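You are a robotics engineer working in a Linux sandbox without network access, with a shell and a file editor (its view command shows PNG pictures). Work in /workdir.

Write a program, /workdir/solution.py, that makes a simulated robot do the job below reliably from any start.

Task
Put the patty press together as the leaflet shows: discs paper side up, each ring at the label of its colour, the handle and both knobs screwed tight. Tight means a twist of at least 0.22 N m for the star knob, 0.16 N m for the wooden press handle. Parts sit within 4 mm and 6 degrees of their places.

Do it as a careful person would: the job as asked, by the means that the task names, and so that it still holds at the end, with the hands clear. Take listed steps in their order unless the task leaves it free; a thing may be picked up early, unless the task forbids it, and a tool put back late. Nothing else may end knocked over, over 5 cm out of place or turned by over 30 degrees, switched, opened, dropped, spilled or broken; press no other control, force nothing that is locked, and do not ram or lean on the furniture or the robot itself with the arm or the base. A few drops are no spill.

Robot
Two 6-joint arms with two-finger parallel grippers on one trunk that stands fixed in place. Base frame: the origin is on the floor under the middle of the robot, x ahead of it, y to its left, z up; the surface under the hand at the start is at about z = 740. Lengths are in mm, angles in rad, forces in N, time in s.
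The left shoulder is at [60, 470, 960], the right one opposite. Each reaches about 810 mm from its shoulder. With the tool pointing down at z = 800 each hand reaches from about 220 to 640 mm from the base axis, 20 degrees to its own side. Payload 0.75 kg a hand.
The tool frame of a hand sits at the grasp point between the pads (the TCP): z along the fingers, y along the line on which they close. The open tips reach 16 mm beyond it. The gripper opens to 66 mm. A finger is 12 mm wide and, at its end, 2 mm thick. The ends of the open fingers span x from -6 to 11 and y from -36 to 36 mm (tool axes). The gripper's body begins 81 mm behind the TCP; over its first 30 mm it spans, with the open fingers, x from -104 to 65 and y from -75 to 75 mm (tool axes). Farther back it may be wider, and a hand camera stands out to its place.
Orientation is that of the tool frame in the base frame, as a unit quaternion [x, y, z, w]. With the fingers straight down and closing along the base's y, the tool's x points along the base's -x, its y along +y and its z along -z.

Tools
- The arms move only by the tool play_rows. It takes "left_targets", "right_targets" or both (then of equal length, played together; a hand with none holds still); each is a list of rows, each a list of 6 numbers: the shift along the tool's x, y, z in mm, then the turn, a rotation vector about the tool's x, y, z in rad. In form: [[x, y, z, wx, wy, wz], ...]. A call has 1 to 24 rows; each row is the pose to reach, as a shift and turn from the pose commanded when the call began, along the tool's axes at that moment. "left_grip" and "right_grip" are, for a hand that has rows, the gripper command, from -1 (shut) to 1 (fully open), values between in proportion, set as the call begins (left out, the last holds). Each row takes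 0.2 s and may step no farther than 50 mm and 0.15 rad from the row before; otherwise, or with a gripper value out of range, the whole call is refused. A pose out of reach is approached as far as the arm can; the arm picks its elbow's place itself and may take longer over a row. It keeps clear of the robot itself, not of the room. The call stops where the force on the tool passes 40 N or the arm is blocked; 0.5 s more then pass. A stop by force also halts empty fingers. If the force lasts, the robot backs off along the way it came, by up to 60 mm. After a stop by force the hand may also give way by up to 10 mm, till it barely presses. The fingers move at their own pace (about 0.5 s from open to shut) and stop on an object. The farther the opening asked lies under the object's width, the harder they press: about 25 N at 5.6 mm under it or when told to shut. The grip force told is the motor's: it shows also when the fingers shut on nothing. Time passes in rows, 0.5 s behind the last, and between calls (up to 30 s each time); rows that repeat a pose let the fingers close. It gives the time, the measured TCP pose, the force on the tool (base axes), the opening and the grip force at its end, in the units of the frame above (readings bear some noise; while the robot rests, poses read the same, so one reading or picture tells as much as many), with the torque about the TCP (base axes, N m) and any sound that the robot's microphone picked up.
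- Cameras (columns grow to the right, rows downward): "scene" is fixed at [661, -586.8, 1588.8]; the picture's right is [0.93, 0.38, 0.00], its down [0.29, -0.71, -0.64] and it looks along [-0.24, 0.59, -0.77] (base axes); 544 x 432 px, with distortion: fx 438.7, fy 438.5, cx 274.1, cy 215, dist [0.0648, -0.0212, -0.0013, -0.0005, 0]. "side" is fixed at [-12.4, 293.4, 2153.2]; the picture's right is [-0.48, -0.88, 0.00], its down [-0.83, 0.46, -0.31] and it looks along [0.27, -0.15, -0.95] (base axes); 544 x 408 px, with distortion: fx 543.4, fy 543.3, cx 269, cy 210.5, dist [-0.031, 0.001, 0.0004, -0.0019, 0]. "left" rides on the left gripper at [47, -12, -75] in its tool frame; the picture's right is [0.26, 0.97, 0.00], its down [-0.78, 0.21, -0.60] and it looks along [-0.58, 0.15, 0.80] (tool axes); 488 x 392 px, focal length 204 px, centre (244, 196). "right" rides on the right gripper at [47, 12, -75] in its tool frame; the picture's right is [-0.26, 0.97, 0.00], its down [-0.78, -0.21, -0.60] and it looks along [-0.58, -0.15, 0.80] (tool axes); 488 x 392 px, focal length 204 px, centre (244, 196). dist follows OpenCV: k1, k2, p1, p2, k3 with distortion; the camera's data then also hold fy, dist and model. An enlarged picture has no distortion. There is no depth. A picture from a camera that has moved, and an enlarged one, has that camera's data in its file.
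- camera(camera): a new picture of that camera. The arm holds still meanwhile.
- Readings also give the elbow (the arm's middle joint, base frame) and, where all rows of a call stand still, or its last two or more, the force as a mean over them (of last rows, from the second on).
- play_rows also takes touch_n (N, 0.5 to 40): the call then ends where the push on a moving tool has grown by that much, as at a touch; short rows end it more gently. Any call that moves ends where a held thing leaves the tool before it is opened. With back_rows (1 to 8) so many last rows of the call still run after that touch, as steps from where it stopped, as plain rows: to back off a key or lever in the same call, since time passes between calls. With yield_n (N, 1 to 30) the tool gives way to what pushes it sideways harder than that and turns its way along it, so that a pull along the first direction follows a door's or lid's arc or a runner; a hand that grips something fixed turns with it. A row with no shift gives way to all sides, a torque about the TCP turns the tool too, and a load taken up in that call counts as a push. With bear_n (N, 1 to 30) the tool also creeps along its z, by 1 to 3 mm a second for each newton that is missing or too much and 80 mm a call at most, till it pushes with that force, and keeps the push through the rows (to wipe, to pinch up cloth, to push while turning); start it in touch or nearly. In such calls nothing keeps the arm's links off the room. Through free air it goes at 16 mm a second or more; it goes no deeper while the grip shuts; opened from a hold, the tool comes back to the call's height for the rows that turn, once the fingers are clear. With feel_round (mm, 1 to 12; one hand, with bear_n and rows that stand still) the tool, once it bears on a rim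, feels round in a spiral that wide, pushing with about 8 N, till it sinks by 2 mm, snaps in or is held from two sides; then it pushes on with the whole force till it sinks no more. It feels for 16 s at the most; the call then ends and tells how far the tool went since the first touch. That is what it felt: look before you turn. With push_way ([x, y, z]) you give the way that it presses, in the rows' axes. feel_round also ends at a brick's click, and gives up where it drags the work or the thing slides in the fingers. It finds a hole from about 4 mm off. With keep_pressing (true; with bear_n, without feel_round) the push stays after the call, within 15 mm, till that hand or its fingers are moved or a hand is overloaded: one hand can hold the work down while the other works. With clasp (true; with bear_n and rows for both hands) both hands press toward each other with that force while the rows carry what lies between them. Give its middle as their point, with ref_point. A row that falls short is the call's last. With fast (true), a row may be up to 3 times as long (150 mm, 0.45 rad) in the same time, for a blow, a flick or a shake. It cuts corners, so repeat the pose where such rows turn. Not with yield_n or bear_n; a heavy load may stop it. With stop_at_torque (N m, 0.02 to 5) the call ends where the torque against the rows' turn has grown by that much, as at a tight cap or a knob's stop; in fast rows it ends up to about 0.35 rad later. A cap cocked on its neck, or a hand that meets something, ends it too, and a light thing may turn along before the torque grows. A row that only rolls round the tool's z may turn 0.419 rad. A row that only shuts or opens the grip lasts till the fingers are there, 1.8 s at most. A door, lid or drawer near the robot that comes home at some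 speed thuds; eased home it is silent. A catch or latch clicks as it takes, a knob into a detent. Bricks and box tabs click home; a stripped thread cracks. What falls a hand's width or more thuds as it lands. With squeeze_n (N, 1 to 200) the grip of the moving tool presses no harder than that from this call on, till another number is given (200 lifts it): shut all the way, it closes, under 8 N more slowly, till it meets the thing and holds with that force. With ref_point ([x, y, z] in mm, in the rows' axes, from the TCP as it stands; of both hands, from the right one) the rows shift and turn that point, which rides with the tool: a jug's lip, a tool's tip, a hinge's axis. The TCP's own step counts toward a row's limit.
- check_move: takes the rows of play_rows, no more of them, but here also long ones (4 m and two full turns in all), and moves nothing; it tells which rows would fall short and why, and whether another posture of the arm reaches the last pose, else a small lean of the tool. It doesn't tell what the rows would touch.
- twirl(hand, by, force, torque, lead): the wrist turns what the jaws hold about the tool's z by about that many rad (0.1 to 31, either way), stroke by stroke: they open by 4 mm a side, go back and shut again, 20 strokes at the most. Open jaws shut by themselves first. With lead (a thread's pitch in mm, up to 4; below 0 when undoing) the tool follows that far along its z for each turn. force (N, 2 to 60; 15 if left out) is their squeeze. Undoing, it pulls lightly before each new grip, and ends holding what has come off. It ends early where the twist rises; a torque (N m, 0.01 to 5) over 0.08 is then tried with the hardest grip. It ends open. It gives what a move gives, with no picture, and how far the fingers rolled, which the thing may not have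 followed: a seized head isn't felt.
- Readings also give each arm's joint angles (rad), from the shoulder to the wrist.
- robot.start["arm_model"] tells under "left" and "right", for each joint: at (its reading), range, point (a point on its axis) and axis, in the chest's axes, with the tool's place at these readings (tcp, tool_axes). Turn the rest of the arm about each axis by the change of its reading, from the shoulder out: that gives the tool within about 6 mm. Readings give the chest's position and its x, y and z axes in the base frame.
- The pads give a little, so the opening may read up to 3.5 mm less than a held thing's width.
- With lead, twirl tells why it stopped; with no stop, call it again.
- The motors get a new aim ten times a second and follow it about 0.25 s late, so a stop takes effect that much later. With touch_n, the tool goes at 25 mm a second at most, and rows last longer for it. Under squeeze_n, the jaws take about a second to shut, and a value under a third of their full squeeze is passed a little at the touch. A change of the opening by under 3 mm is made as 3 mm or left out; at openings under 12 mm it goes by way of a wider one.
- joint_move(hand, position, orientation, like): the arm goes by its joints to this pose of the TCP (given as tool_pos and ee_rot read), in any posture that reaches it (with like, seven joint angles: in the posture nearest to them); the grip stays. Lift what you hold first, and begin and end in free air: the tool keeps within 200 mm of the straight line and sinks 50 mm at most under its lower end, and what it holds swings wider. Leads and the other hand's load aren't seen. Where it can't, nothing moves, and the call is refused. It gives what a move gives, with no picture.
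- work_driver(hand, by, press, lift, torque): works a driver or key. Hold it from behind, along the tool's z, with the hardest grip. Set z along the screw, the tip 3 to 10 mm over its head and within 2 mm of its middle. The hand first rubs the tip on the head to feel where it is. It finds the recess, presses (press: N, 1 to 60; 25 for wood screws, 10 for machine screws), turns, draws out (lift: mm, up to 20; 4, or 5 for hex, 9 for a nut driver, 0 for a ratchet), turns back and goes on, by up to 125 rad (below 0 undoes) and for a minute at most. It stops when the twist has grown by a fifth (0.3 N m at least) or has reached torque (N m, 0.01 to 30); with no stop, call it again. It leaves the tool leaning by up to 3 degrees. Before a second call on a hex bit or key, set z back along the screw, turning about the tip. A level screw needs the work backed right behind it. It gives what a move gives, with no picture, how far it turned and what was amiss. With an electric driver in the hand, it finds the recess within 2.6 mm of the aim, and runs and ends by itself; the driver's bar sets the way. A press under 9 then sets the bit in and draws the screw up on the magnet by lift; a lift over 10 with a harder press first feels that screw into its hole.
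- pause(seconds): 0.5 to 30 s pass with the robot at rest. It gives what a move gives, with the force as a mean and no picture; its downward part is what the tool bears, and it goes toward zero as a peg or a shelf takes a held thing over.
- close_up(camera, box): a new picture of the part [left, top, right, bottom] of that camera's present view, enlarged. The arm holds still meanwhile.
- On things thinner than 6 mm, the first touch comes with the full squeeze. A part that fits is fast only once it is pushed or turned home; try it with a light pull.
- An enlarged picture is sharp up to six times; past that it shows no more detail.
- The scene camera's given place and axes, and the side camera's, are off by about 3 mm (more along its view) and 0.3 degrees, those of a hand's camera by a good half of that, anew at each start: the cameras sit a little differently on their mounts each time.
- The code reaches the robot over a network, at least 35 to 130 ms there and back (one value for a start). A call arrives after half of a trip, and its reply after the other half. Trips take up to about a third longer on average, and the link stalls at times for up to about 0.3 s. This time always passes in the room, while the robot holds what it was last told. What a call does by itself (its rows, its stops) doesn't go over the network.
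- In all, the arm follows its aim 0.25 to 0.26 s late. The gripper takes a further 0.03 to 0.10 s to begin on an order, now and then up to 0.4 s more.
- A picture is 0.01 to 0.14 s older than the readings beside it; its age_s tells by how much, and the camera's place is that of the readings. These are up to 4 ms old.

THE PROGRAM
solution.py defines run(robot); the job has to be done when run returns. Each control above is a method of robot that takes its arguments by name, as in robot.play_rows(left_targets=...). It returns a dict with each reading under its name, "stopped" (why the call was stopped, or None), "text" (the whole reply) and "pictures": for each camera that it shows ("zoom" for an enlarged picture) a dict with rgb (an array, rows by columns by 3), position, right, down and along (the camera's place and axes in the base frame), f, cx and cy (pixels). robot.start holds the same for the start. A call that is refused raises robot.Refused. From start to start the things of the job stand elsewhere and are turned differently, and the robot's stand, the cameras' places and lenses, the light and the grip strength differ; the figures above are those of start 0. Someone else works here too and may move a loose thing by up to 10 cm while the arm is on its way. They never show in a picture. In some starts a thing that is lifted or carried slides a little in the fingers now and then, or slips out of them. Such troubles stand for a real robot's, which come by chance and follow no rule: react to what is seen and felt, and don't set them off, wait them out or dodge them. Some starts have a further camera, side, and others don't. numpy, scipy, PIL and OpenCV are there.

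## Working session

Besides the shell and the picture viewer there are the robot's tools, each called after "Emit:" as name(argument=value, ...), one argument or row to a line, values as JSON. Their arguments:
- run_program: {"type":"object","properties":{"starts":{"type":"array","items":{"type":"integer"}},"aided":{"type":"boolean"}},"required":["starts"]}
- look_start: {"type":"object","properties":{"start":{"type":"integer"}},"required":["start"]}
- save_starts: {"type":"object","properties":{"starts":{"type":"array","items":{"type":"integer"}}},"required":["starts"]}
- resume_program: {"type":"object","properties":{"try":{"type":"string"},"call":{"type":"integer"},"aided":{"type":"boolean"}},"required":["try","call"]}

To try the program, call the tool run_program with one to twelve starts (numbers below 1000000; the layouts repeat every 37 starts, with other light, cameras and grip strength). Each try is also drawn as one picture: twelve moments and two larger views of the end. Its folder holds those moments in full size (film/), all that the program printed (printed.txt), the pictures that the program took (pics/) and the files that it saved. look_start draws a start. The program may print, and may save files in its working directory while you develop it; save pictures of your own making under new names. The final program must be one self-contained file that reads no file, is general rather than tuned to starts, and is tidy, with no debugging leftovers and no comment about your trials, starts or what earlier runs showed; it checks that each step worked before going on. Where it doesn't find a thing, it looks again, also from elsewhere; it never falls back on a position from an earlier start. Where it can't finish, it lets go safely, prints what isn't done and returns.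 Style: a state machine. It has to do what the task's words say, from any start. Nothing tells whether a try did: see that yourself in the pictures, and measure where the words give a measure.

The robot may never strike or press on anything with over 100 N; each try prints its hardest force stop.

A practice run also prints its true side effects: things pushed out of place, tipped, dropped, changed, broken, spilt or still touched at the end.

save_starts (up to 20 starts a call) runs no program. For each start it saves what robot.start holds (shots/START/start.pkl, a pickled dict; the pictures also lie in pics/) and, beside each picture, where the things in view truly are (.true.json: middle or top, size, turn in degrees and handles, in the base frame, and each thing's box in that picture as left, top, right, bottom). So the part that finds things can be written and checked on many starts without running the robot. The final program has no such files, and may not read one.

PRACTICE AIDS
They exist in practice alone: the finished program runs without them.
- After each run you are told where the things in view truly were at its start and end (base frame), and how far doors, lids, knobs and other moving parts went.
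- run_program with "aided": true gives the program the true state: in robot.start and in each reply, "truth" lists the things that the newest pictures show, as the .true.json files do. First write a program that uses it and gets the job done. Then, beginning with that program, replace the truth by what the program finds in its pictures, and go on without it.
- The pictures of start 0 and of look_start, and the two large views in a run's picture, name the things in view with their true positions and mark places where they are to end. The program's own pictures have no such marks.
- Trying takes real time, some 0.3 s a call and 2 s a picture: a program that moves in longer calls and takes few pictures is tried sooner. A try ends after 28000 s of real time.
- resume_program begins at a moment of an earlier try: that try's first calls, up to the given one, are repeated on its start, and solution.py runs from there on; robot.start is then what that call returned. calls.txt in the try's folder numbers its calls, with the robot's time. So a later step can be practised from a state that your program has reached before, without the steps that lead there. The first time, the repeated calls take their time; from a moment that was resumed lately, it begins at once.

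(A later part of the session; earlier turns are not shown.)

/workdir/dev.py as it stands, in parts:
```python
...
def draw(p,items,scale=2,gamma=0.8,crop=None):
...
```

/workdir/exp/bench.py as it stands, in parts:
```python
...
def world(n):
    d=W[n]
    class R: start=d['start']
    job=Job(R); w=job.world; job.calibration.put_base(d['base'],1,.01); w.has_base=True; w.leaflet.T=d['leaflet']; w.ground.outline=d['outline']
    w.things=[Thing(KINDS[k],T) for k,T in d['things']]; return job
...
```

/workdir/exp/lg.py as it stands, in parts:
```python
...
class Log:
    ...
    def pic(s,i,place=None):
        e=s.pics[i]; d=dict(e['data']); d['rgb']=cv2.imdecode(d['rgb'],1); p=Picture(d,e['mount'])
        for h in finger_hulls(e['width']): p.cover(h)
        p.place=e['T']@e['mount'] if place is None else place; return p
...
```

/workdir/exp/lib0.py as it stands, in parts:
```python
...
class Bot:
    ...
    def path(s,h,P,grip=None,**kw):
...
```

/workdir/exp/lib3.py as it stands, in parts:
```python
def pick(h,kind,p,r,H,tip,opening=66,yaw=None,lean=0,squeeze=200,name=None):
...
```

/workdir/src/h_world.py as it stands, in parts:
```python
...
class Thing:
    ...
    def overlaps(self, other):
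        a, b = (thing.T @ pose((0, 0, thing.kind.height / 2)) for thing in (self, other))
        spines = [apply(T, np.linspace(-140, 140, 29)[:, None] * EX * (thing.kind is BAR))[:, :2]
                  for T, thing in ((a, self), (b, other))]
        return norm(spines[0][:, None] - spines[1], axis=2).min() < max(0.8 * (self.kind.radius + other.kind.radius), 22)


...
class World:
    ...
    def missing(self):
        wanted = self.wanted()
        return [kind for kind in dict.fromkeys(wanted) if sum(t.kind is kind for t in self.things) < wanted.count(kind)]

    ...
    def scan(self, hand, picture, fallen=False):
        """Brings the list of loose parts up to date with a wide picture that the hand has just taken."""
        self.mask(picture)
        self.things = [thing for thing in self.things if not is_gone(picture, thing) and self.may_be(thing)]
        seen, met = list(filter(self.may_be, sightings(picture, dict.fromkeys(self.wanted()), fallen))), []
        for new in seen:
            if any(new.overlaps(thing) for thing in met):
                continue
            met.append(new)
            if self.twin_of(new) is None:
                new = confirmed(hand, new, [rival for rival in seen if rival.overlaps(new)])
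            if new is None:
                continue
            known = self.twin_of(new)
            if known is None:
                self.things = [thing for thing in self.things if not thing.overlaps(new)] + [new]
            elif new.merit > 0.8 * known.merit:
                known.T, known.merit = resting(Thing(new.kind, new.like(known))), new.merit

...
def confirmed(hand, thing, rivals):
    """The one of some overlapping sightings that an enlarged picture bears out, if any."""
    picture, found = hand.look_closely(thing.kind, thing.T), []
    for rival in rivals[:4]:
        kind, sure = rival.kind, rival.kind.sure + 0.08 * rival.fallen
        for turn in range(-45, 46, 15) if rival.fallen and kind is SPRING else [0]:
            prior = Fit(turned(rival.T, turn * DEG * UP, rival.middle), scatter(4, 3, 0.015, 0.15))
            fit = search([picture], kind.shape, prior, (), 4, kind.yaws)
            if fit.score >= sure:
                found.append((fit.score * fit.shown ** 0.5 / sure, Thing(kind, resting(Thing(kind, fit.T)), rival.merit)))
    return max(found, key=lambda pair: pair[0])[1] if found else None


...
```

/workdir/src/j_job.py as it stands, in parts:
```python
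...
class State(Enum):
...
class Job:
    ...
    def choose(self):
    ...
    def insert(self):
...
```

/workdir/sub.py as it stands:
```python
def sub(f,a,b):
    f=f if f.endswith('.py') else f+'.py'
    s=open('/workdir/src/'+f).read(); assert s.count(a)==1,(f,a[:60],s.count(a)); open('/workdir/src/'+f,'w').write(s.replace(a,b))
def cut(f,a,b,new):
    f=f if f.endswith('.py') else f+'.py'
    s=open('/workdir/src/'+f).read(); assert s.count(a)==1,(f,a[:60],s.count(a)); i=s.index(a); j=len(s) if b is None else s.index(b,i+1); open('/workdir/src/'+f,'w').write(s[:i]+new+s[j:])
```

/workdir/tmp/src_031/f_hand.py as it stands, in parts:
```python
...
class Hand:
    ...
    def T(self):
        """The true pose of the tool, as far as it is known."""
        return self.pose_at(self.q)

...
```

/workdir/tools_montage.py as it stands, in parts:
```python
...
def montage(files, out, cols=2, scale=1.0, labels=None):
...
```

```bash
cd /workdir && ls runs/031_start12/film | tail -5; n=$(grep -n "DROP.*handle" runs/031_start12/notes.txt | cut -d: -f1); tail -n +$n runs/031_start12/notes.txt | grep -v "track_base" | cut -c1-120 | head -30; ./py - <<'E'
import sys; sys.path.insert(0,'exp')
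from lg import *
L=Log('031_start12'); idx=[i for i,e in enumerate(L.pics) if e['tag'].startswith(('recover han','inspect han')) and e['data']['f']<210]
print(idx); montage([draw(L.pic(i),[],1) for i in idx[:6]],'tmp/m.png',3,1)
E
```

```text
07_666s.png
08_819s.png
09_957s.png
10_1179s.png
11_1409s.png
   DROP over handle [464.9   4.8 873.2] [-26.1 -48.  119.2]
   SOUND 1070 heard: thud
   TROUBLE the held thing left the tool
[1072] recover handle t=1166 cpu=102 real=1989
[1083] choose handle t=1175 cpu=103 real=1999
[1083] inspect handle t=1175 cpu=103 real=1999
      base err [-0.6  1.9  0. ] tilt 0 
   fit200 find_on_press handle sup 0.22 n 13 [-0.1  0.5 -0.8 -0.1 -0.  -0. ]
   fit201 find_on_press handle sup 0.27 n 23 [ 1.8  1.4  0.  -0.5  0.3  1.1]
   fit202 find_on_press handle sup 0.40 n 38 [-0.8 -3.4 -1.6 -1.6  0.4 -1.4]
   fit203 find_on_press handle sup 0.48 n 44 [ 0.5 -2.  -2.5 -2.2 -2.5 -1.4]
   fit204 find_on_press handle sup 0.50 n 44 [4.3 0.9 0.2 1.1 3.3 0.6]
   fit205 find_on_press handle sup 0.47 n 38 [ 0.5  4.7 -4.1  3.   0.7  1.2]
   fit206 find_on_press handle sup 0.43 n 39 [ 0.2 -3.1  1.2 -1.4  3.5 -0.1]
   fit207 find_on_press handle sup 0.41 n 42 [ 0.5 -5.1 -5.2 -1.1  0.5 -1.2]
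   fit208 find_on_press handle sup 0.38 n 36 [ 0.6  1.9  1.8 -0.7 -1.6 -0.1]
   fit209 find_on_press handle sup 0.41 n 43 [ 0.4 -1.5  2.6 -2.6 -3.3 -1.3]
      base err [-0.3  1.9  0. ] tilt 0 
   fit212 find_on_press handle sup 0.24 n 19 [ 0.4 -0.9  4.9  0.9 -0.  -0.2]
   fit213 find_on_press handle sup 0.32 n 27 [ 1.3  3.   1.1 -0.7  0.3  1.2]
   fit214 find_on_press handle sup 0.43 n 41 [-0.2 -1.6  2.5 -3.5 -1.4 -0.8]
   fit215 find_on_press handle sup 0.44 n 40 [-1.5  1.1 -0.3 -0.6  1.5  0. ]
   fit216 find_on_press handle sup 0.45 n 41 [ 0.1 -1.3  2.1 -1.2 -1.3 -0.3]
   fit217 find_on_press handle sup 0.37 n 35 [ 0.3 -0.3  1.8 -1.3  2.2 -0.4]
   fit218 find_on_press handle sup 0.50 n 52 [ 1.3 -2.5 -1.   3.8 -0.8 -0.5]
   fit219 find_on_press handle sup 0.42 n 44 [ 0.6 -1.6 -0.9 -2.4  0.4 -1. ]
   fit220 find_on_press handle sup 0.46 n 48 [-1.1 -4.2  1.3 -0.4 -1.3 -1. ]
   fit221 find_on_press handle sup 0.45 n 46 [-0.3 -0.7 -0.9  0.1  1.6  0.1]
      base err [0.3 2.3 0. ] tilt 0 
   fit224 find_on_press handle sup 0.34 n 22 [-5.3  1.8 -3.6 -0.8 -1.4  0.9]
[168, 169, 171, 172, 174, 175, 177]
```

View /workdir/tmp/m.png

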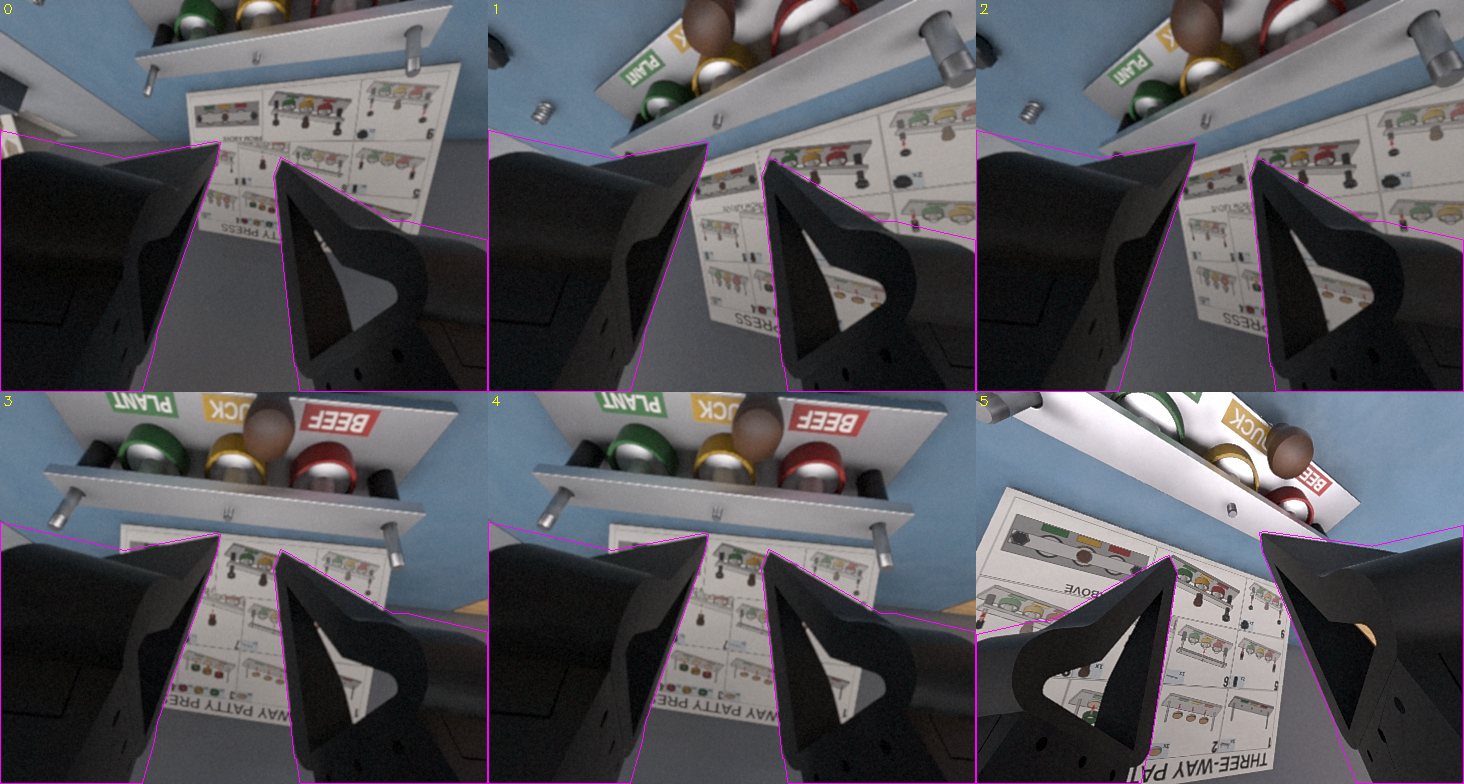

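```bash
cd /workdir && sed -n 1,60p exp/bench.py; ls exp
```

```text
from lg import *
W=pickle.load(open('tmp/worlds.pkl','rb'))
def world(n):
    d=W[n]
    class R: start=d['start']
    job=Job(R); w=job.world; job.calibration.put_base(d['base'],1,.01); w.has_base=True; w.leaflet.T=d['leaflet']; w.ground.outline=d['outline']
    w.things=[Thing(KINDS[k],T) for k,T in d['things']]; return job
def advance(job,kind):
    w=job.world
    for s in w.slots:
        if s.kind is kind: return s
        s.height=s.seat; w.things=[t for t in w.things if t.kind is not s.kind]
def samples(n,kind,count,rng,strip=True):
    job=world(n); w=job.world; room=w.room(); out=[]; B=job.calibration.base[:3,3]
    rim=np.array([level(a) for a in np.arange(0,6.28,.3)])
    for _ in range(4000):
        p=np.array([B[0]+rng.uniform(40,190),B[1]+rng.uniform(-260,260),740])
        r=27 if kind is HANDLE else kind.radius
        if room.clearance(np.vstack([p+(r+4)*rim,p]),0)>=22 and p[0]<w.leaflet.T[0,3]+40 and p[0]<660:
            out.append(upright((*p[:2],0),rng.uniform(0,6.28))@(lying(kind) if kind is HANDLE else pose((0,0,740))))
            if len(out)==count: break
    return out
bench.py
calib.py
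e10.py
e11.py
e12.py
e13.py
e14.py
e3.py
e4.py
e5.py
e6.py
e7.py
e8.py
e9.py
ik2.py
iksim.py
last.py
lg.py
lib0.py
lib1.py
lib2.py
lib3.py
lost.py
map.py
mv.py
off.py
onpress.py
plot.py
share.py
show.py
slides.py
spy.py
t1.py
t10.py
t11.py
t12.py
t13.py
t14.py
t15.py
t16.py
t17.py
t18.py
t19.py
t2.py
t20.py
t21.py
t22.py
t23.py
t24.py
t25.py
t26.py
t27.py
t28.py
t29.py
t3.py
t30.py
t31.py
t32.py
t33.py
t34.py
t35.py
t36.py
t37.py
t38.py
t39.py
t4.py
t40.py
t41.py
t42.py
t43.py
t44.py
t45.py
t46.py
t47.py
t48.py
t49.py
t5.py
t50.py
t51.py
t52.py
t53.py
t54.py
t55.py
t56.py
t57.py
t58.py
t59.py
t6.py
t60.py
t61.py
t62.py
t63.py
t64.py
t65.py
t66.py
t67.py
t68.py
t69.py
t7.py
t70.py
t71.py
t72.py
t73.py
t74.py
t75.py
t76.py
t77.py
t78.py
t79.py
t8.py
t9.py
tight.py
v0.py
```

```bash
cd /workdir && cat > exp/t3.py <<'E'
import sys,time,re; sys.path.insert(0,'exp')
from lg import *
for run in sys.argv[1:]:
    L=Log(run); lines=open(f'runs/{run}/notes.txt').read().split('\n'); same=diff=0
    for n,s in L.d['snaps'].items():
        if pickle.loads(s)[0]!='choose': continue
        i=next(i for i,l in enumerate(lines) if l.startswith('[%d] choose'%n)); old=lines[i+1].split()
        job=L.job(n); job.sought=set(job.world.missing()); st=job.choose()
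        if st is State.APPROACH:
            new=['plan',*job.thing.kind.name.split(),job.move.pick.hand.side,str(job.move.pick.lean)]
            if new==old[:len(new)]: same+=1
            else: diff+=1; print(run,n,new,old[:8])
    print(run,same,diff)
    # scan
    e=[i for i,e in enumerate(L.pics) if e['tag'].startswith('approach') and e['data']['f']<210]
    for i in e[::4]:
        n=max(k for k in L.d['snaps'] if k<L.pics[i]['n']); job=L.job(n); p=L.pic(i)
        class H:
            def look_closely(s,k,T): print('   confirm',k.name); return L.pic(i)
        before=list(job.world.things); job.world.scan(H(),p,True); print('  scan',i,len(before),sum(t in before for t in job.world.things),len(job.world.things))
E
(./py exp/t3.py 030_start0 030_start7 > tmp/o1.txt 2>&1 & ./py exp/t3.py 030_start15 030_start19 > tmp/o2.txt 2>&1; wait); cat tmp/o1.txt tmp/o2.txt
```

```text
030_start0 21 0
  scan 36 17 17 17
  scan 72 13 13 13
  scan 108 9 9 9
  scan 140 6 6 6
  scan 207 4 4 4
  scan 281 1 1 1
030_start7 19 0
  scan 36 17 17 17
  scan 72 13 13 13
  scan 108 9 9 9
   confirm spring
   confirm spring
  scan 147 5 4 6
  scan 220 2 2 2
030_start15 27 0
  scan 36 17 17 17
  scan 58 16 16 16
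  scan 88 14 14 14
  scan 118 12 12 12
  scan 148 10 10 10
  scan 181 7 7 7
  scan 246 3 3 3
030_start19 4 0
  scan 35 17 17 17
```

```bash
cd /workdir && cat > tmp/ed.py <<'E'
from sub import *
sub('h_world','''                new = confirmed(hand, new, [rival for rival in seen if rival.overlaps(new)])
''','''                rivals = [rival for rival in self.things + seen if rival.home is None and rival.overlaps(new)]
                new = confirmed(hand, new, rivals)
''')
sub('h_world','for rival in rivals[:4]:','for rival in rivals[:5]:')
E
./py tmp/ed.py; ./py exp/t3.py 030_start19 030_start7; cp -r src tmp/src_032; ./mk spy
```

```text
030_start19 4 0
  scan 35 17 17 17
030_start7 19 0
  scan 36 17 17 17
  scan 72 13 13 13
  scan 108 9 9 9
   confirm spring
   confirm spring
  scan 147 5 4 5
  scan 220 2 2 2
```

```bash
cd /workdir && ./py - <<'E'
import sys; sys.path.insert(0,'exp')
from lg import *
L=Log('030_start7'); i=147
n=max(k for k in L.d['snaps'] if k<L.pics[i]['n']); job=L.job(n); p=L.pic(i)
print([(t.kind.name,t.middle,t.stands) for t in job.world.things])
class H:
    def look_closely(s,k,T): print('   confirm',k.name,T[:3,3],T[2,2]); return L.pic(i)
job.world.scan(H(),p,True)
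print([(t.kind.name,t.middle,t.stands) for t in job.world.things])
print([(t['name'],t['centre']) for t in L.pics[i]['truth'] if 'spring' in t['name']],[ (L.pics[j]['tag'],L.pics[j]['data']['f']) for j in range(147,152)])
job=L.job(n); k=[148]
class H:
    def look_closely(s,kk,T): print('   confirm',kk.name,T[:3,3],T[2,2]); k[0]+=1; return L.pic(min(149,k[0]-1))
job.world.scan(H(),L.pic(i),True)
print([(t.kind.name,t.middle,t.stands) for t in job.world.things])
E
```

```text
[('spring', array([ 421.97, -331.27,  755.  ]), np.True_), ('spring', array([ 543.08, -394.37,  755.  ]), np.True_), ('knob', array([ 363.92, -264.9 ,  752.  ]), np.True_), ('handle', array([ 498.75, -305.89,  756.3 ]), np.False_), ('knob', array([ 299.08, -200.71,  752.  ]), np.True_)]
   confirm spring [ 533.37 -417.3   749.34] -0.0034969273628120768
   confirm spring [ 538.2  -372.57  740.41] 0.9999993940651412
[('spring', array([ 424.06, -334.19,  755.  ]), np.True_), ('knob', array([ 363.92, -264.9 ,  752.  ]), np.True_), ('handle', array([ 503.11, -308.28,  756.3 ]), np.False_), ('knob', array([ 299.08, -200.71,  752.  ]), np.True_), ('spring', array([ 540.53, -378.57,  755.  ]), np.True_)]
[('press spring', [421.0, -332.0, 755.0]), ('press spring', [542.0, -393.0, 755.0])] [('approach handle', 204.1), ('approach handle', 1131.9), ('approach handle', 1126.9), ('grasp handle', 695.7), ('grasp handle', 642.6)]
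   confirm spring [ 533.37 -417.3   749.34] -0.0034969273628120768
   confirm spring [ 538.2  -372.57  740.41] 0.9999993940651412
[('spring', array([ 424.06, -334.19,  755.  ]), np.True_), ('spring', array([ 543.98, -392.24,  755.  ]), np.True_), ('knob', array([ 363.92, -264.9 ,  752.  ]), np.True_), ('handle', array([ 503.11, -308.28,  756.3 ]), np.False_), ('knob', array([ 299.08, -200.71,  752.  ]), np.True_)]
```

Emit:
run_program(
  starts=[20,21,22,23,24,25,26,27,28,29,30,31],
  aided=false,
)

```text
start 20: the program ran to its end; ended at 2652 s after 2253 calls; force stops 0; side effects: none; picture: runs/032_start20/film.png
truly, at the start (base frame, mm): patty press base middle [496.0, -90.0, 797.0], turned -88.0 degrees; lifter disc middle [333.0, 148.0, 744.0], turned 85.0 degrees; red mould ring middle [524.0, 296.0, 753.0], turned -94.0 degrees; press follower middle [521.0, 215.0, 758.0], turned -87.0 degrees; lifter disc middle [330.0, 261.0, 744.0], turned 165.0 degrees; yellow mould ring middle [445.0, 152.0, 753.0], turned -97.0 degrees; press follower middle [607.0, 316.0, 758.0], turned -131.0 degrees; lifter disc middle [317.0, 364.0, 744.0], turned -87.0 degrees; green mould ring middle [444.0, 231.0, 753.0], turned -3.0 degrees; press follower middle [580.0, 411.0, 758.0], turned 129.0 degrees; press bar middle [340.0, -50.0, 752.0], turned -90.0 degrees; stop sleeve middle [388.0, -173.0, 763.0], turned -30.0 degrees; press spring middle [716.0, -347.0, 755.0], turned -53.0 degrees; stop sleeve middle [311.0, -308.0, 763.0], turned -178.0 degrees; press spring middle [439.0, -437.0, 755.0], turned -119.0 degrees; star knob middle [490.0, -300.0, 752.0], turned -34.0 degrees
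truly, at the end (base frame, mm): patty press base middle [488.0, -82.0, 797.0], turned -84.0 degrees; lifter disc middle [489.0, -4.0, 758.0], turned 89.0 degrees; red mould ring middle [489.0, -4.0, 767.0], turned -46.0 degrees; press follower middle [488.0, -3.0, 781.0], turned -114.0 degrees; lifter disc middle [496.0, -82.0, 758.0], turned -116.0 degrees; yellow mould ring middle [496.0, -83.0, 767.0], turned 25.0 degrees; press follower middle [503.0, -158.0, 781.0], turned 67.0 degrees; lifter disc middle [503.0, -158.0, 758.0], turned 67.0 degrees; green mould ring middle [503.0, -158.0, 767.0], turned -60.0 degrees; press follower middle [496.0, -84.0, 781.0], turned -3.0 degrees; press bar middle [496.0, -82.0, 812.0], turned -84.0 degrees; stop sleeve middle [484.0, 55.0, 777.0], turned 124.0 degrees; press spring middle [484.0, 56.0, 827.0], turned -18.0 degrees; stop sleeve middle [510.0, -217.0, 777.0], turned -144.0 degrees; press spring middle [509.0, -217.0, 827.0], turned -130.0 degrees; star knob middle [509.0, -218.0, 854.0], turned -13.0 degrees
set_down (disc at the green label): the spot for the disc isn't free
screw (knob on the red side's post): the knob isn't seen where it should be
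The press is put together.
calls 2253 cpu 177 done 17

start 21: the program ran to its end; ended at 3276 s after 3033 calls; force stops 0; side effects: none; picture: runs/032_start21/film.png
truly, at the start (base frame, mm): patty press base middle [568.0, -100.0, 797.0], turned -84.0 degrees; lifter disc middle [434.0, 25.0, 744.0], turned 156.0 degrees; red mould ring middle [620.0, 301.0, 753.0], turned -89.0 degrees; press follower middle [723.0, 237.0, 758.0], turned -25.0 degrees; lifter disc middle [398.0, 342.0, 744.0], turned -150.0 degrees; yellow mould ring middle [622.0, 181.0, 753.0], turned -107.0 degrees; press follower middle [728.0, 327.0, 758.0], turned -76.0 degrees; lifter disc middle [477.0, 351.0, 744.0], turned -1.0 degrees; green mould ring middle [534.0, 257.0, 753.0], turned -84.0 degrees; press follower middle [452.0, 205.0, 758.0], turned 66.0 degrees; press bar middle [401.0, -289.0, 752.0], turned 94.0 degrees; stop sleeve middle [653.0, -343.0, 763.0], turned 1.0 degrees; press spring middle [650.0, -393.0, 755.0], turned -69.0 degrees; stop sleeve middle [719.0, -439.0, 763.0], turned 58.0 degrees; press spring middle [505.0, -485.0, 755.0], turned 94.0 degrees; star knob middle [517.0, -324.0, 752.0], turned 37.0 degrees
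truly, at the end (base frame, mm): patty press base middle [568.0, -98.0, 797.0], turned -85.0 degrees; lifter disc middle [569.0, -20.0, 758.0], turned 140.0 degrees; red mould ring middle [569.0, -20.0, 767.0], turned -149.0 degrees; press follower middle [582.0, -176.0, 781.0], turned -131.0 degrees; lifter disc middle [583.0, -175.0, 758.0], turned 106.0 degrees; yellow mould ring middle [577.0, -96.0, 767.0], turned -138.0 degrees; press follower middle [577.0, -95.0, 781.0], turned 147.0 degrees; lifter disc middle [576.0, -97.0, 758.0], turned -48.0 degrees; green mould ring middle [583.0, -175.0, 767.0], turned 157.0 degrees; press follower middle [569.0, -20.0, 781.0], turned 80.0 degrees; press bar middle [575.0, -98.0, 812.0], turned -85.0 degrees; stop sleeve middle [589.0, -233.0, 777.0], turned 30.0 degrees; press spring middle [564.0, 39.0, 827.0], turned -110.0 degrees; stop sleeve middle [564.0, 40.0, 777.0], turned 52.0 degrees; press spring middle [589.0, -234.0, 827.0], turned 105.0 degrees; star knob middle [588.0, -234.0, 854.0], turned 29.0 degrees
insert (disc at the red label): the base isn't where it was
grasp (follower at the green label): the fingers don't get down beside the follower
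grasp (follower at the green label): the fingers don't get down beside the follower
The press is put together.
calls 3033 cpu 234 done 17

start 22: the program ran to its end; ended at 2480 s after 2102 calls; force stops 0; side effects: none; picture: runs/032_start22/film.png
truly, at the start (base frame, mm): patty press base middle [492.0, -11.0, 797.0], turned -82.0 degrees; lifter disc middle [288.0, 288.0, 744.0], turned -87.0 degrees; red mould ring middle [436.0, 428.0, 753.0], turned -82.0 degrees; press follower middle [520.0, 208.0, 758.0], turned 176.0 degrees; lifter disc middle [367.0, 297.0, 744.0], turned -96.0 degrees; yellow mould ring middle [429.0, 215.0, 753.0], turned -108.0 degrees; press follower middle [624.0, 328.0, 758.0], turned 165.0 degrees; lifter disc middle [356.0, 393.0, 744.0], turned -172.0 degrees; green mould ring middle [445.0, 315.0, 753.0], turned -90.0 degrees; press follower middle [527.0, 352.0, 758.0], turned 150.0 degrees; press bar middle [331.0, -23.0, 752.0], turned 72.0 degrees; stop sleeve middle [291.0, -235.0, 763.0], turned -140.0 degrees; press spring middle [670.0, -367.0, 755.0], turned -130.0 degrees; stop sleeve middle [558.0, -227.0, 763.0], turned 59.0 degrees; press spring middle [476.0, -426.0, 755.0], turned -112.0 degrees; star knob middle [360.0, -234.0, 752.0], turned -153.0 degrees
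truly, at the end (base frame, mm): patty press base middle [490.0, -11.0, 797.0], turned -82.0 degrees; lifter disc middle [509.0, -87.0, 758.0], turned 138.0 degrees; red mould ring middle [487.0, 67.0, 767.0], turned 114.0 degrees; press follower middle [497.0, -10.0, 781.0], turned -125.0 degrees; lifter disc middle [498.0, -9.0, 758.0], turned 173.0 degrees; yellow mould ring middle [497.0, -9.0, 767.0], turned -64.0 degrees; press follower middle [508.0, -86.0, 781.0], turned 53.0 degrees; lifter disc middle [486.0, 68.0, 758.0], turned 22.0 degrees; green mould ring middle [509.0, -86.0, 767.0], turned 135.0 degrees; press follower middle [487.0, 66.0, 781.0], turned -60.0 degrees; press bar middle [497.0, -10.0, 812.0], turned 98.0 degrees; stop sleeve middle [478.0, 126.0, 777.0], turned -125.0 degrees; press spring middle [517.0, -145.0, 827.0], turned -99.0 degrees; stop sleeve middle [517.0, -145.0, 777.0], turned 76.0 degrees; press spring middle [478.0, 126.0, 827.0], turned -47.0 degrees; star knob middle [479.0, 126.0, 854.0], turned -88.0 degrees
carry (follower at the green label): stopped in row 4 (right hand): the held thing left the tool; the commanded pose is now the measured one
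The press is put together.
calls 2102 cpu 168 done 17

start 23: the program ran to its end; ended at 3149 s after 2782 calls; force stops 0; side effects: none; picture: runs/032_start23/film.png
truly, at the start (base frame, mm): patty press base middle [559.0, -50.0, 797.0], turned -82.0 degrees; lifter disc middle [370.0, 217.0, 744.0], turned 25.0 degrees; red mould ring middle [570.0, 355.0, 753.0], turned -86.0 degrees; press follower middle [631.0, 172.0, 758.0], turned -96.0 degrees; lifter disc middle [445.0, 279.0, 744.0], turned -87.0 degrees; yellow mould ring middle [555.0, 168.0, 753.0], turned 83.0 degrees; press follower middle [464.0, 198.0, 758.0], turned -91.0 degrees; lifter disc middle [429.0, 362.0, 744.0], turned -47.0 degrees; green mould ring middle [602.0, 259.0, 753.0], turned 91.0 degrees; press follower middle [716.0, 188.0, 758.0], turned 91.0 degrees; press bar middle [448.0, -29.0, 752.0], turned -92.0 degrees; stop sleeve middle [601.0, -403.0, 763.0], turned 142.0 degrees; press spring middle [575.0, -288.0, 755.0], turned -51.0 degrees; stop sleeve middle [421.0, -343.0, 763.0], turned 10.0 degrees; press spring middle [690.0, -393.0, 755.0], turned 61.0 degrees; star knob middle [477.0, -295.0, 752.0], turned 35.0 degrees
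truly, at the end (base frame, mm): patty press base middle [557.0, -50.0, 797.0], turned -82.0 degrees; lifter disc middle [564.0, -49.0, 758.0], turned 98.0 degrees; red mould ring middle [553.0, 28.0, 767.0], turned -117.0 degrees; press follower middle [564.0, -51.0, 781.0], turned -52.0 degrees; lifter disc middle [575.0, -127.0, 758.0], turned -69.0 degrees; yellow mould ring middle [564.0, -50.0, 767.0], turned 158.0 degrees; press follower middle [554.0, 27.0, 781.0], turned 31.0 degrees; lifter disc middle [554.0, 27.0, 758.0], turned 101.0 degrees; green mould ring middle [574.0, -127.0, 767.0], turned 45.0 degrees; press follower middle [574.0, -126.0, 781.0], turned 120.0 degrees; press bar middle [564.0, -50.0, 812.0], turned -82.0 degrees; stop sleeve middle [583.0, -185.0, 777.0], turned -157.0 degrees; press spring middle [547.0, 87.0, 827.0], turned -6.0 degrees; stop sleeve middle [546.0, 87.0, 777.0], turned 70.0 degrees; press spring middle [582.0, -185.0, 827.0], turned 74.0 degrees; star knob middle [547.0, 86.0, 854.0], turned 64.0 degrees
The press is put together.
calls 2782 cpu 206 done 17

start 24: the program ran to its end; ended at 2386 s after 2078 calls; force stops 0; side effects: none; picture: runs/032_start24/film.png
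truly, at the start (base frame, mm): patty press base middle [460.0, -81.0, 797.0], turned -91.0 degrees; lifter disc middle [326.0, 168.0, 744.0], turned -164.0 degrees; red mould ring middle [475.0, 373.0, 753.0], turned 164.0 degrees; press follower middle [654.0, 194.0, 758.0], turned -154.0 degrees; lifter disc middle [306.0, 262.0, 744.0], turned 30.0 degrees; yellow mould ring middle [434.0, 145.0, 753.0], turned 105.0 degrees; press follower middle [578.0, 291.0, 758.0], turned 147.0 degrees; lifter disc middle [377.0, 346.0, 744.0], turned 58.0 degrees; green mould ring middle [486.0, 249.0, 753.0], turned -85.0 degrees; press follower middle [672.0, 365.0, 758.0], turned -43.0 degrees; press bar middle [364.0, -66.0, 752.0], turned -91.0 degrees; stop sleeve middle [344.0, -442.0, 763.0], turned 74.0 degrees; press spring middle [548.0, -75.0, 755.0], turned -84.0 degrees; stop sleeve middle [535.0, -381.0, 763.0], turned 156.0 degrees; press spring middle [299.0, -203.0, 755.0], turned -24.0 degrees; star knob middle [286.0, -113.0, 752.0], turned -90.0 degrees
truly, at the end (base frame, mm): patty press base middle [458.0, -78.0, 797.0], turned -90.0 degrees; lifter disc middle [467.0, 0.0, 758.0], turned -162.0 degrees; red mould ring middle [468.0, 0.0, 767.0], turned 0.0 degrees; press follower middle [465.0, -156.0, 781.0], turned 163.0 degrees; lifter disc middle [465.0, -156.0, 758.0], turned -88.0 degrees; yellow mould ring middle [466.0, -76.0, 767.0], turned -164.0 degrees; press follower middle [468.0, 0.0, 781.0], turned -106.0 degrees; lifter disc middle [466.0, -77.0, 758.0], turned -91.0 degrees; green mould ring middle [465.0, -156.0, 767.0], turned 142.0 degrees; press follower middle [467.0, -77.0, 781.0], turned -116.0 degrees; press bar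 middle [465.0, -77.0, 812.0], turned -90.0 degrees; stop sleeve middle [466.0, -214.0, 777.0], turned 120.0 degrees; press spring middle [468.0, 60.0, 827.0], turned 7.0 degrees; stop sleeve middle [468.0, 59.0, 777.0], turned -100.0 degrees; press spring middle [465.0, -214.0, 827.0], turned 55.0 degrees; star knob middle [467.0, 59.0, 854.0], turned -31.0 degrees
grasp (disc at the green label): the disc isn't seen where it should be
The press is put together.
calls 2078 cpu 165 done 17

start 25: the program ran to its end; ended at 2974 s after 2648 calls; force stops 0; side effects: none; picture: runs/032_start25/film.png
truly, at the start (base frame, mm): patty press base middle [541.0, -98.0, 797.0], turned -97.0 degrees; lifter disc middle [368.0, 92.0, 744.0], turned 94.0 degrees; red mould ring middle [559.0, 312.0, 753.0], turned -103.0 degrees; press follower middle [572.0, 118.0, 758.0], turned -163.0 degrees; lifter disc middle [323.0, 204.0, 744.0], turned -155.0 degrees; yellow mould ring middle [470.0, 119.0, 753.0], turned -96.0 degrees; press follower middle [626.0, 221.0, 758.0], turned -86.0 degrees; lifter disc middle [423.0, 228.0, 744.0], turned -89.0 degrees; green mould ring middle [528.0, 224.0, 753.0], turned -85.0 degrees; press follower middle [702.0, 300.0, 758.0], turned -82.0 degrees; press bar middle [421.0, -109.0, 752.0], turned -91.0 degrees; stop sleeve middle [386.0, -319.0, 763.0], turned -100.0 degrees; press spring middle [515.0, -318.0, 755.0], turned -9.0 degrees; stop sleeve middle [621.0, -484.0, 763.0], turned 140.0 degrees; press spring middle [552.0, -311.0, 755.0], turned -105.0 degrees; star knob middle [440.0, -340.0, 752.0], turned 130.0 degrees
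truly, at the end (base frame, mm): patty press base middle [541.0, -98.0, 797.0], turned -97.0 degrees; lifter disc middle [557.0, -22.0, 758.0], turned 65.0 degrees; red mould ring middle [557.0, -22.0, 767.0], turned 179.0 degrees; press follower middle [547.0, -100.0, 781.0], turned -28.0 degrees; lifter disc middle [548.0, -100.0, 758.0], turned -165.0 degrees; yellow mould ring middle [547.0, -100.0, 767.0], turned -97.0 degrees; press follower middle [557.0, -22.0, 781.0], turned -132.0 degrees; lifter disc middle [539.0, -177.0, 758.0], turned -176.0 degrees; green mould ring middle [539.0, -178.0, 767.0], turned 125.0 degrees; press follower middle [539.0, -177.0, 781.0], turned 143.0 degrees; press bar middle [548.0, -100.0, 812.0], turned -97.0 degrees; stop sleeve middle [565.0, 37.0, 777.0], turned -26.0 degrees; press spring middle [565.0, 36.0, 827.0], turned 52.0 degrees; stop sleeve middle [533.0, -235.0, 777.0], turned -159.0 degrees; press spring middle [532.0, -235.0, 827.0], turned -87.0 degrees; star knob middle [533.0, -235.0, 854.0], turned 149.0 degrees
The press is put together.
calls 2648 cpu 204 done 17

start 26: the program ran to its end; ended at 2635 s after 2183 calls; force stops 0; side effects: none; picture: runs/032_start26/film.png
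truly, at the start (base frame, mm): patty press base middle [479.0, 3.0, 797.0], turned -94.0 degrees; lifter disc middle [372.0, 182.0, 744.0], turned -61.0 degrees; red mould ring middle [480.0, 411.0, 753.0], turned 91.0 degrees; press follower middle [585.0, -57.0, 758.0], turned 5.0 degrees; lifter disc middle [387.0, 300.0, 744.0], turned -159.0 degrees; yellow mould ring middle [587.0, 151.0, 753.0], turned -83.0 degrees; press follower middle [641.0, 272.0, 758.0], turned -69.0 degrees; lifter disc middle [389.0, 405.0, 744.0], turned 136.0 degrees; green mould ring middle [489.0, 321.0, 753.0], turned -119.0 degrees; press follower middle [601.0, 391.0, 758.0], turned -105.0 degrees; press bar middle [368.0, -47.0, 752.0], turned 91.0 degrees; stop sleeve middle [559.0, -232.0, 763.0], turned 25.0 degrees; press spring middle [698.0, -339.0, 755.0], turned -100.0 degrees; stop sleeve middle [683.0, -386.0, 763.0], turned -80.0 degrees; press spring middle [447.0, -364.0, 755.0], turned -10.0 degrees; star knob middle [436.0, -199.0, 752.0], turned 4.0 degrees
truly, at the end (base frame, mm): patty press base middle [478.0, 2.0, 797.0], turned -94.0 degrees; lifter disc middle [486.0, 2.0, 758.0], turned -153.0 degrees; red mould ring middle [491.0, 79.0, 767.0], turned -105.0 degrees; press follower middle [481.0, -76.0, 781.0], turned -86.0 degrees; lifter disc middle [491.0, 79.0, 758.0], turned 65.0 degrees; yellow mould ring middle [486.0, 2.0, 767.0], turned -84.0 degrees; press follower middle [486.0, 1.0, 781.0], turned -25.0 degrees; lifter disc middle [481.0, -75.0, 758.0], turned 0.0 degrees; green mould ring middle [481.0, -76.0, 767.0], turned 136.0 degrees; press follower middle [490.0, 78.0, 781.0], turned -165.0 degrees; press bar middle [487.0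, 2.0, 812.0], turned 86.0 degrees; stop sleeve middle [478.0, -135.0, 777.0], turned 56.0 degrees; press spring middle [477.0, -134.0, 827.0], turned -51.0 degrees; stop sleeve middle [495.0, 139.0, 777.0], turned -66.0 degrees; press spring middle [496.0, 138.0, 827.0], turned 63.0 degrees; star knob middle [477.0, -135.0, 854.0], turned -14.0 degrees
grasp (disc at the yellow label): the disc isn't seen where it should be
insert (bar): the bar doesn't go in
The press is put together.
calls 2183 cpu 173 done 17

start 27: the program ran to its end; ended at 2825 s after 2448 calls; force stops 0; side effects: none; picture: runs/032_start27/film.png
truly, at the start (base frame, mm): patty press base middle [508.0, -61.0, 797.0], turned -93.0 degrees; lifter disc middle [347.0, 189.0, 744.0], turned 96.0 degrees; red mould ring middle [481.0, 353.0, 753.0], turned -72.0 degrees; press follower middle [546.0, 152.0, 758.0], turned -91.0 degrees; lifter disc middle [309.0, 264.0, 744.0], turned -178.0 degrees; yellow mould ring middle [462.0, 167.0, 753.0], turned -87.0 degrees; press follower middle [627.0, 225.0, 758.0], turned 79.0 degrees; lifter disc middle [362.0, 357.0, 744.0], turned -143.0 degrees; green mould ring middle [475.0, 261.0, 753.0], turned -94.0 degrees; press follower middle [581.0, 362.0, 758.0], turned -35.0 degrees; press bar middle [380.0, -31.0, 752.0], turned -94.0 degrees; stop sleeve middle [397.0, -218.0, 763.0], turned 146.0 degrees; press spring middle [375.0, -421.0, 755.0], turned -156.0 degrees; stop sleeve middle [486.0, -270.0, 763.0], turned 88.0 degrees; press spring middle [447.0, -481.0, 755.0], turned 178.0 degrees; star knob middle [428.0, -282.0, 752.0], turned 19.0 degrees
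truly, at the end (base frame, mm): patty press base middle [507.0, -62.0, 797.0], turned -94.0 degrees; lifter disc middle [514.0, -62.0, 758.0], turned 64.0 degrees; red mould ring middle [519.0, 15.0, 767.0], turned 77.0 degrees; press follower middle [510.0, -138.0, 781.0], turned -49.0 degrees; lifter disc middle [519.0, 16.0, 758.0], turned 93.0 degrees; yellow mould ring middle [514.0, -63.0, 767.0], turned -177.0 degrees; press follower middle [513.0, -63.0, 781.0], turned 93.0 degrees; lifter disc middle [510.0, -139.0, 758.0], turned 69.0 degrees; green mould ring middle [510.0, -139.0, 767.0], turned 102.0 degrees; press follower middle [520.0, 15.0, 781.0], turned -111.0 degrees; press bar middle [515.0, -63.0, 812.0], turned -94.0 degrees; stop sleeve middle [524.0, 75.0, 777.0], turned 162.0 degrees; press spring middle [505.0, -199.0, 827.0], turned -143.0 degrees; stop sleeve middle [506.0, -199.0, 777.0], turned 119.0 degrees; press spring middle [523.0, 74.0, 827.0], turned -91.0 degrees; star knob middle [524.0, 75.0, 854.0], turned 2.0 degrees
The press is put together.
calls 2448 cpu 187 done 17

start 28: the program ran to its end; ended at 3219 s after 2732 calls; force stops 0; side effects: none; picture: runs/032_start28/film.png
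truly, at the start (base frame, mm): patty press base middle [559.0, -24.0, 797.0], turned -91.0 degrees; lifter disc middle [380.0, 200.0, 744.0], turned -150.0 degrees; red mould ring middle [471.0, 409.0, 753.0], turned -94.0 degrees; press follower middle [582.0, 327.0, 758.0], turned -91.0 degrees; lifter disc middle [381.0, 303.0, 744.0], turned 33.0 degrees; yellow mould ring middle [468.0, 206.0, 753.0], turned -80.0 degrees; press follower middle [585.0, 218.0, 758.0], turned 147.0 degrees; lifter disc middle [348.0, 386.0, 744.0], turned -114.0 degrees; green mould ring middle [487.0, 318.0, 753.0], turned -111.0 degrees; press follower middle [665.0, 334.0, 758.0], turned 165.0 degrees; press bar middle [443.0, -15.0, 752.0], turned 79.0 degrees; stop sleeve middle [592.0, -248.0, 763.0], turned -127.0 degrees; press spring middle [454.0, -400.0, 755.0], turned 65.0 degrees; stop sleeve middle [429.0, -214.0, 763.0], turned -104.0 degrees; press spring middle [338.0, -378.0, 755.0], turned -167.0 degrees; star knob middle [345.0, -275.0, 752.0], turned -141.0 degrees
truly, at the end (base frame, mm): patty press base middle [559.0, -23.0, 797.0], turned -91.0 degrees; lifter disc middle [567.0, -23.0, 758.0], turned 106.0 degrees; red mould ring middle [569.0, 55.0, 767.0], turned 56.0 degrees; press follower middle [569.0, 56.0, 781.0], turned -153.0 degrees; lifter disc middle [568.0, 55.0, 758.0], turned -57.0 degrees; yellow mould ring middle [567.0, -23.0, 767.0], turned 177.0 degrees; press follower middle [568.0, -23.0, 781.0], turned -152.0 degrees; lifter disc middle [566.0, -102.0, 758.0], turned 172.0 degrees; green mould ring middle [566.0, -103.0, 767.0], turned -169.0 degrees; press follower middle [567.0, -103.0, 781.0], turned 165.0 degrees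; press bar middle [567.0, -23.0, 812.0], turned 89.0 degrees; stop sleeve middle [564.0, -160.0, 777.0], turned -110.0 degrees; press spring middle [566.0, -160.0, 827.0], turned 31.0 degrees; stop sleeve middle [570.0, 114.0, 777.0], turned -43.0 degrees; press spring middle [570.0, 113.0, 827.0], turned -93.0 degrees; star knob middle [565.0, -160.0, 854.0], turned 145.0 degrees
insert (bar): the hand is held up
The press is put together.
calls 2732 cpu 181 done 17

start 29: the program ran to its end; ended at 1365 s after 1215 calls; force stops 0; side effects: none; picture: runs/032_start29/film.png
truly, at the start (base frame, mm): patty press base middle [503.0, -79.0, 797.0], turned -80.0 degrees; lifter disc middle [385.0, 184.0, 744.0], turned -19.0 degrees; red mould ring middle [605.0, 282.0, 753.0], turned 92.0 degrees; press follower middle [679.0, 266.0, 758.0], turned 87.0 degrees; lifter disc middle [373.0, 270.0, 744.0], turned 109.0 degrees; yellow mould ring middle [529.0, 154.0, 753.0], turned -61.0 degrees; press follower middle [434.0, 353.0, 758.0], turned -112.0 degrees; lifter disc middle [345.0, 355.0, 744.0], turned -148.0 degrees; green mould ring middle [476.0, 249.0, 753.0], turned -81.0 degrees; press follower middle [759.0, 249.0, 758.0], turned 162.0 degrees; press bar middle [367.0, -37.0, 752.0], turned -97.0 degrees; stop sleeve middle [450.0, -442.0, 763.0], turned -49.0 degrees; press spring middle [642.0, -316.0, 755.0], turned 143.0 degrees; stop sleeve middle [458.0, -288.0, 763.0], turned -59.0 degrees; press spring middle [654.0, -405.0, 755.0], turned -38.0 degrees; star knob middle [395.0, -313.0, 752.0], turned -79.0 degrees
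truly, at the end (base frame, mm): patty press base middle [503.0, -79.0, 797.0], turned -80.0 degrees; lifter disc middle [497.0, 0.0, 758.0], turned -21.0 degrees; red mould ring middle [497.0, 1.0, 767.0], turned 151.0 degrees; press follower middle [509.0, -76.0, 781.0], turned 72.0 degrees; lifter disc middle [510.0, -77.0, 758.0], turned -11.0 degrees; yellow mould ring middle [510.0, -76.0, 767.0], turned -105.0 degrees; press follower middle [497.0, 1.0, 781.0], turned 83.0 degrees; lifter disc middle [524.0, -154.0, 758.0], turned -30.0 degrees; green mould ring middle [525.0, -153.0, 767.0], turned 99.0 degrees; press follower middle [526.0, -153.0, 781.0], turned -4.0 degrees; press bar middle [516.0, -79.0, 844.0], turned -82.0 degrees; stop sleeve middle [534.0, -213.0, 777.0], turned 12.0 degrees; press spring middle [642.0, -316.0, 755.0], turned 143.0 degrees; stop sleeve middle [487.0, 57.0, 777.0], turned -104.0 degrees; press spring middle [654.0, -405.0, 755.0], turned -38.0 degrees; star knob middle [395.0, -313.0, 752.0], turned -79.0 degrees
insert (bar): the bar has slid too far in the fingers
carry (bar): there is no clear way for the right hand
carry (bar): there is no clear way for the right hand
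carry (bar): there is no clear way for the right hand
carry (bar): there is no clear way for the right hand
carry (bar): there is no clear way for the right hand
carry (bar): there is no clear way for the right hand
carry (bar): there is no clear way for the right hand
carry (bar): there is no clear way for the right hand
carry (bar): there is no clear way for the right hand
carry (bar): there is no clear way for the right hand
Not done: bar, handle, spring on the red side's post, spring on the green side's post, knob on the red side's post, knob on the green side's post
calls 1215 cpu 192 done 11

start 30: the program ran to its end; ended at 3472 s after 3115 calls; force stops 0; side effects: none; picture: runs/032_start30/film.png
truly, at the start (base frame, mm): patty press base middle [597.0, -47.0, 797.0], turned -100.0 degrees; lifter disc middle [470.0, 155.0, 744.0], turned 83.0 degrees; red mould ring middle [597.0, 361.0, 753.0], turned -88.0 degrees; press follower middle [633.0, 175.0, 758.0], turned -92.0 degrees; lifter disc middle [413.0, 269.0, 744.0], turned 82.0 degrees; yellow mould ring middle [555.0, 181.0, 753.0], turned -99.0 degrees; press follower middle [745.0, 239.0, 758.0], turned -55.0 degrees; lifter disc middle [426.0, 351.0, 744.0], turned -95.0 degrees; green mould ring middle [554.0, 275.0, 753.0], turned -101.0 degrees; press follower middle [678.0, 327.0, 758.0], turned -179.0 degrees; press bar middle [422.0, -73.0, 752.0], turned -93.0 degrees; stop sleeve middle [475.0, -141.0, 763.0], turned 88.0 degrees; press spring middle [561.0, -316.0, 755.0], turned -50.0 degrees; stop sleeve middle [609.0, -251.0, 763.0], turned -46.0 degrees; press spring middle [493.0, -233.0, 755.0], turned -117.0 degrees; star knob middle [476.0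, -297.0, 752.0], turned -70.0 degrees
truly, at the end (base frame, mm): patty press base middle [593.0, -42.0, 797.0], turned -98.0 degrees; lifter disc middle [600.0, -43.0, 758.0], turned 40.0 degrees; red mould ring middle [611.0, 35.0, 767.0], turned 171.0 degrees; press follower middle [602.0, -42.0, 781.0], turned -60.0 degrees; lifter disc middle [590.0, -120.0, 758.0], turned -51.0 degrees; yellow mould ring middle [601.0, -43.0, 767.0], turned -67.0 degrees; press follower middle [591.0, -121.0, 781.0], turned -53.0 degrees; lifter disc middle [611.0, 35.0, 758.0], turned 42.0 degrees; green mould ring middle [590.0, -121.0, 767.0], turned 170.0 degrees; press follower middle [610.0, 36.0, 781.0], turned 138.0 degrees; press bar middle [600.0, -43.0, 812.0], turned -98.0 degrees; stop sleeve middle [620.0, 93.0, 777.0], turned 76.0 degrees; press spring middle [620.0, 93.0, 827.0], turned -69.0 degrees; stop sleeve middle [582.0, -179.0, 777.0], turned -44.0 degrees; press spring middle [582.0, -178.0, 827.0], turned -114.0 degrees; star knob middle [582.0, -179.0, 854.0], turned -111.0 degrees
grasp (follower at the green label): the fingers don't get down beside the follower
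screw (knob on the red side's post): the hand is held up
screw (knob on the red side's post): the knob isn't on its thread
screw (knob on the red side's post): the hand is held up
screw (knob on the red side's post): the hand is held up
screw (knob on the red side's post): stopped in row 18 (left hand): the held thing left the tool; the commanded pose is now the measured one
screw (knob on the red side's post): the hand is held up
The press is put together.
calls 3115 cpu 229 done 17

start 31: the program ran to its end; ended at 1256 s after 1119 calls; force stops 0; side effects: none; picture: runs/032_start31/film.png
truly, at the start (base frame, mm): patty press base middle [540.0, -29.0, 797.0], turned -79.0 degrees; lifter disc middle [342.0, 189.0, 744.0], turned -152.0 degrees; red mould ring middle [533.0, 421.0, 753.0], turned -101.0 degrees; press follower middle [657.0, 281.0, 758.0], turned -28.0 degrees; lifter disc middle [352.0, 301.0, 744.0], turned -176.0 degrees; yellow mould ring middle [495.0, 225.0, 753.0], turned -90.0 degrees; press follower middle [571.0, 258.0, 758.0], turned 93.0 degrees; lifter disc middle [401.0, 398.0, 744.0], turned -99.0 degrees; green mould ring middle [447.0, 314.0, 753.0], turned 25.0 degrees; press follower middle [652.0, 387.0, 758.0], turned -56.0 degrees; press bar middle [423.0, 42.0, 752.0], turned -88.0 degrees; stop sleeve middle [404.0, -151.0, 763.0], turned -110.0 degrees; press spring middle [323.0, -104.0, 755.0], turned -25.0 degrees; stop sleeve middle [540.0, -431.0, 763.0], turned -52.0 degrees; press spring middle [414.0, -374.0, 755.0], turned -35.0 degrees; star knob middle [447.0, -253.0, 752.0], turned -14.0 degrees
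truly, at the end (base frame, mm): patty press base middle [540.0, -29.0, 797.0], turned -79.0 degrees; lifter disc middle [549.0, -28.0, 758.0], turned 101.0 degrees; red mould ring middle [532.0, 50.0, 767.0], turned -175.0 degrees; press follower middle [563.0, -105.0, 781.0], turned -42.0 degrees; lifter disc middle [563.0, -105.0, 758.0], turned 78.0 degrees; yellow mould ring middle [549.0, -29.0, 767.0], turned -165.0 degrees; press follower middle [531.0, 51.0, 781.0], turned -178.0 degrees; lifter disc middle [532.0, 50.0, 758.0], turned 51.0 degrees; green mould ring middle [563.0, -104.0, 767.0], turned -78.0 degrees; press follower middle [550.0, -29.0, 781.0], turned -131.0 degrees; press bar middle [549.0, -27.0, 812.0], turned -79.0 degrees; stop sleeve middle [521.0, 107.0, 777.0], turned -124.0 degrees; press spring middle [323.0, -104.0, 755.0], turned -25.0 degrees; stop sleeve middle [575.0, -161.0, 777.0], turned -53.0 degrees; press spring middle [414.0, -374.0, 755.0], turned -35.0 degrees; star knob middle [447.0, -253.0, 752.0], turned -14.0 degrees
Not done: handle, spring on the red side's post, spring on the green side's post, knob on the red side's post, knob on the green side's post
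calls 1119 cpu 173 done 12
```

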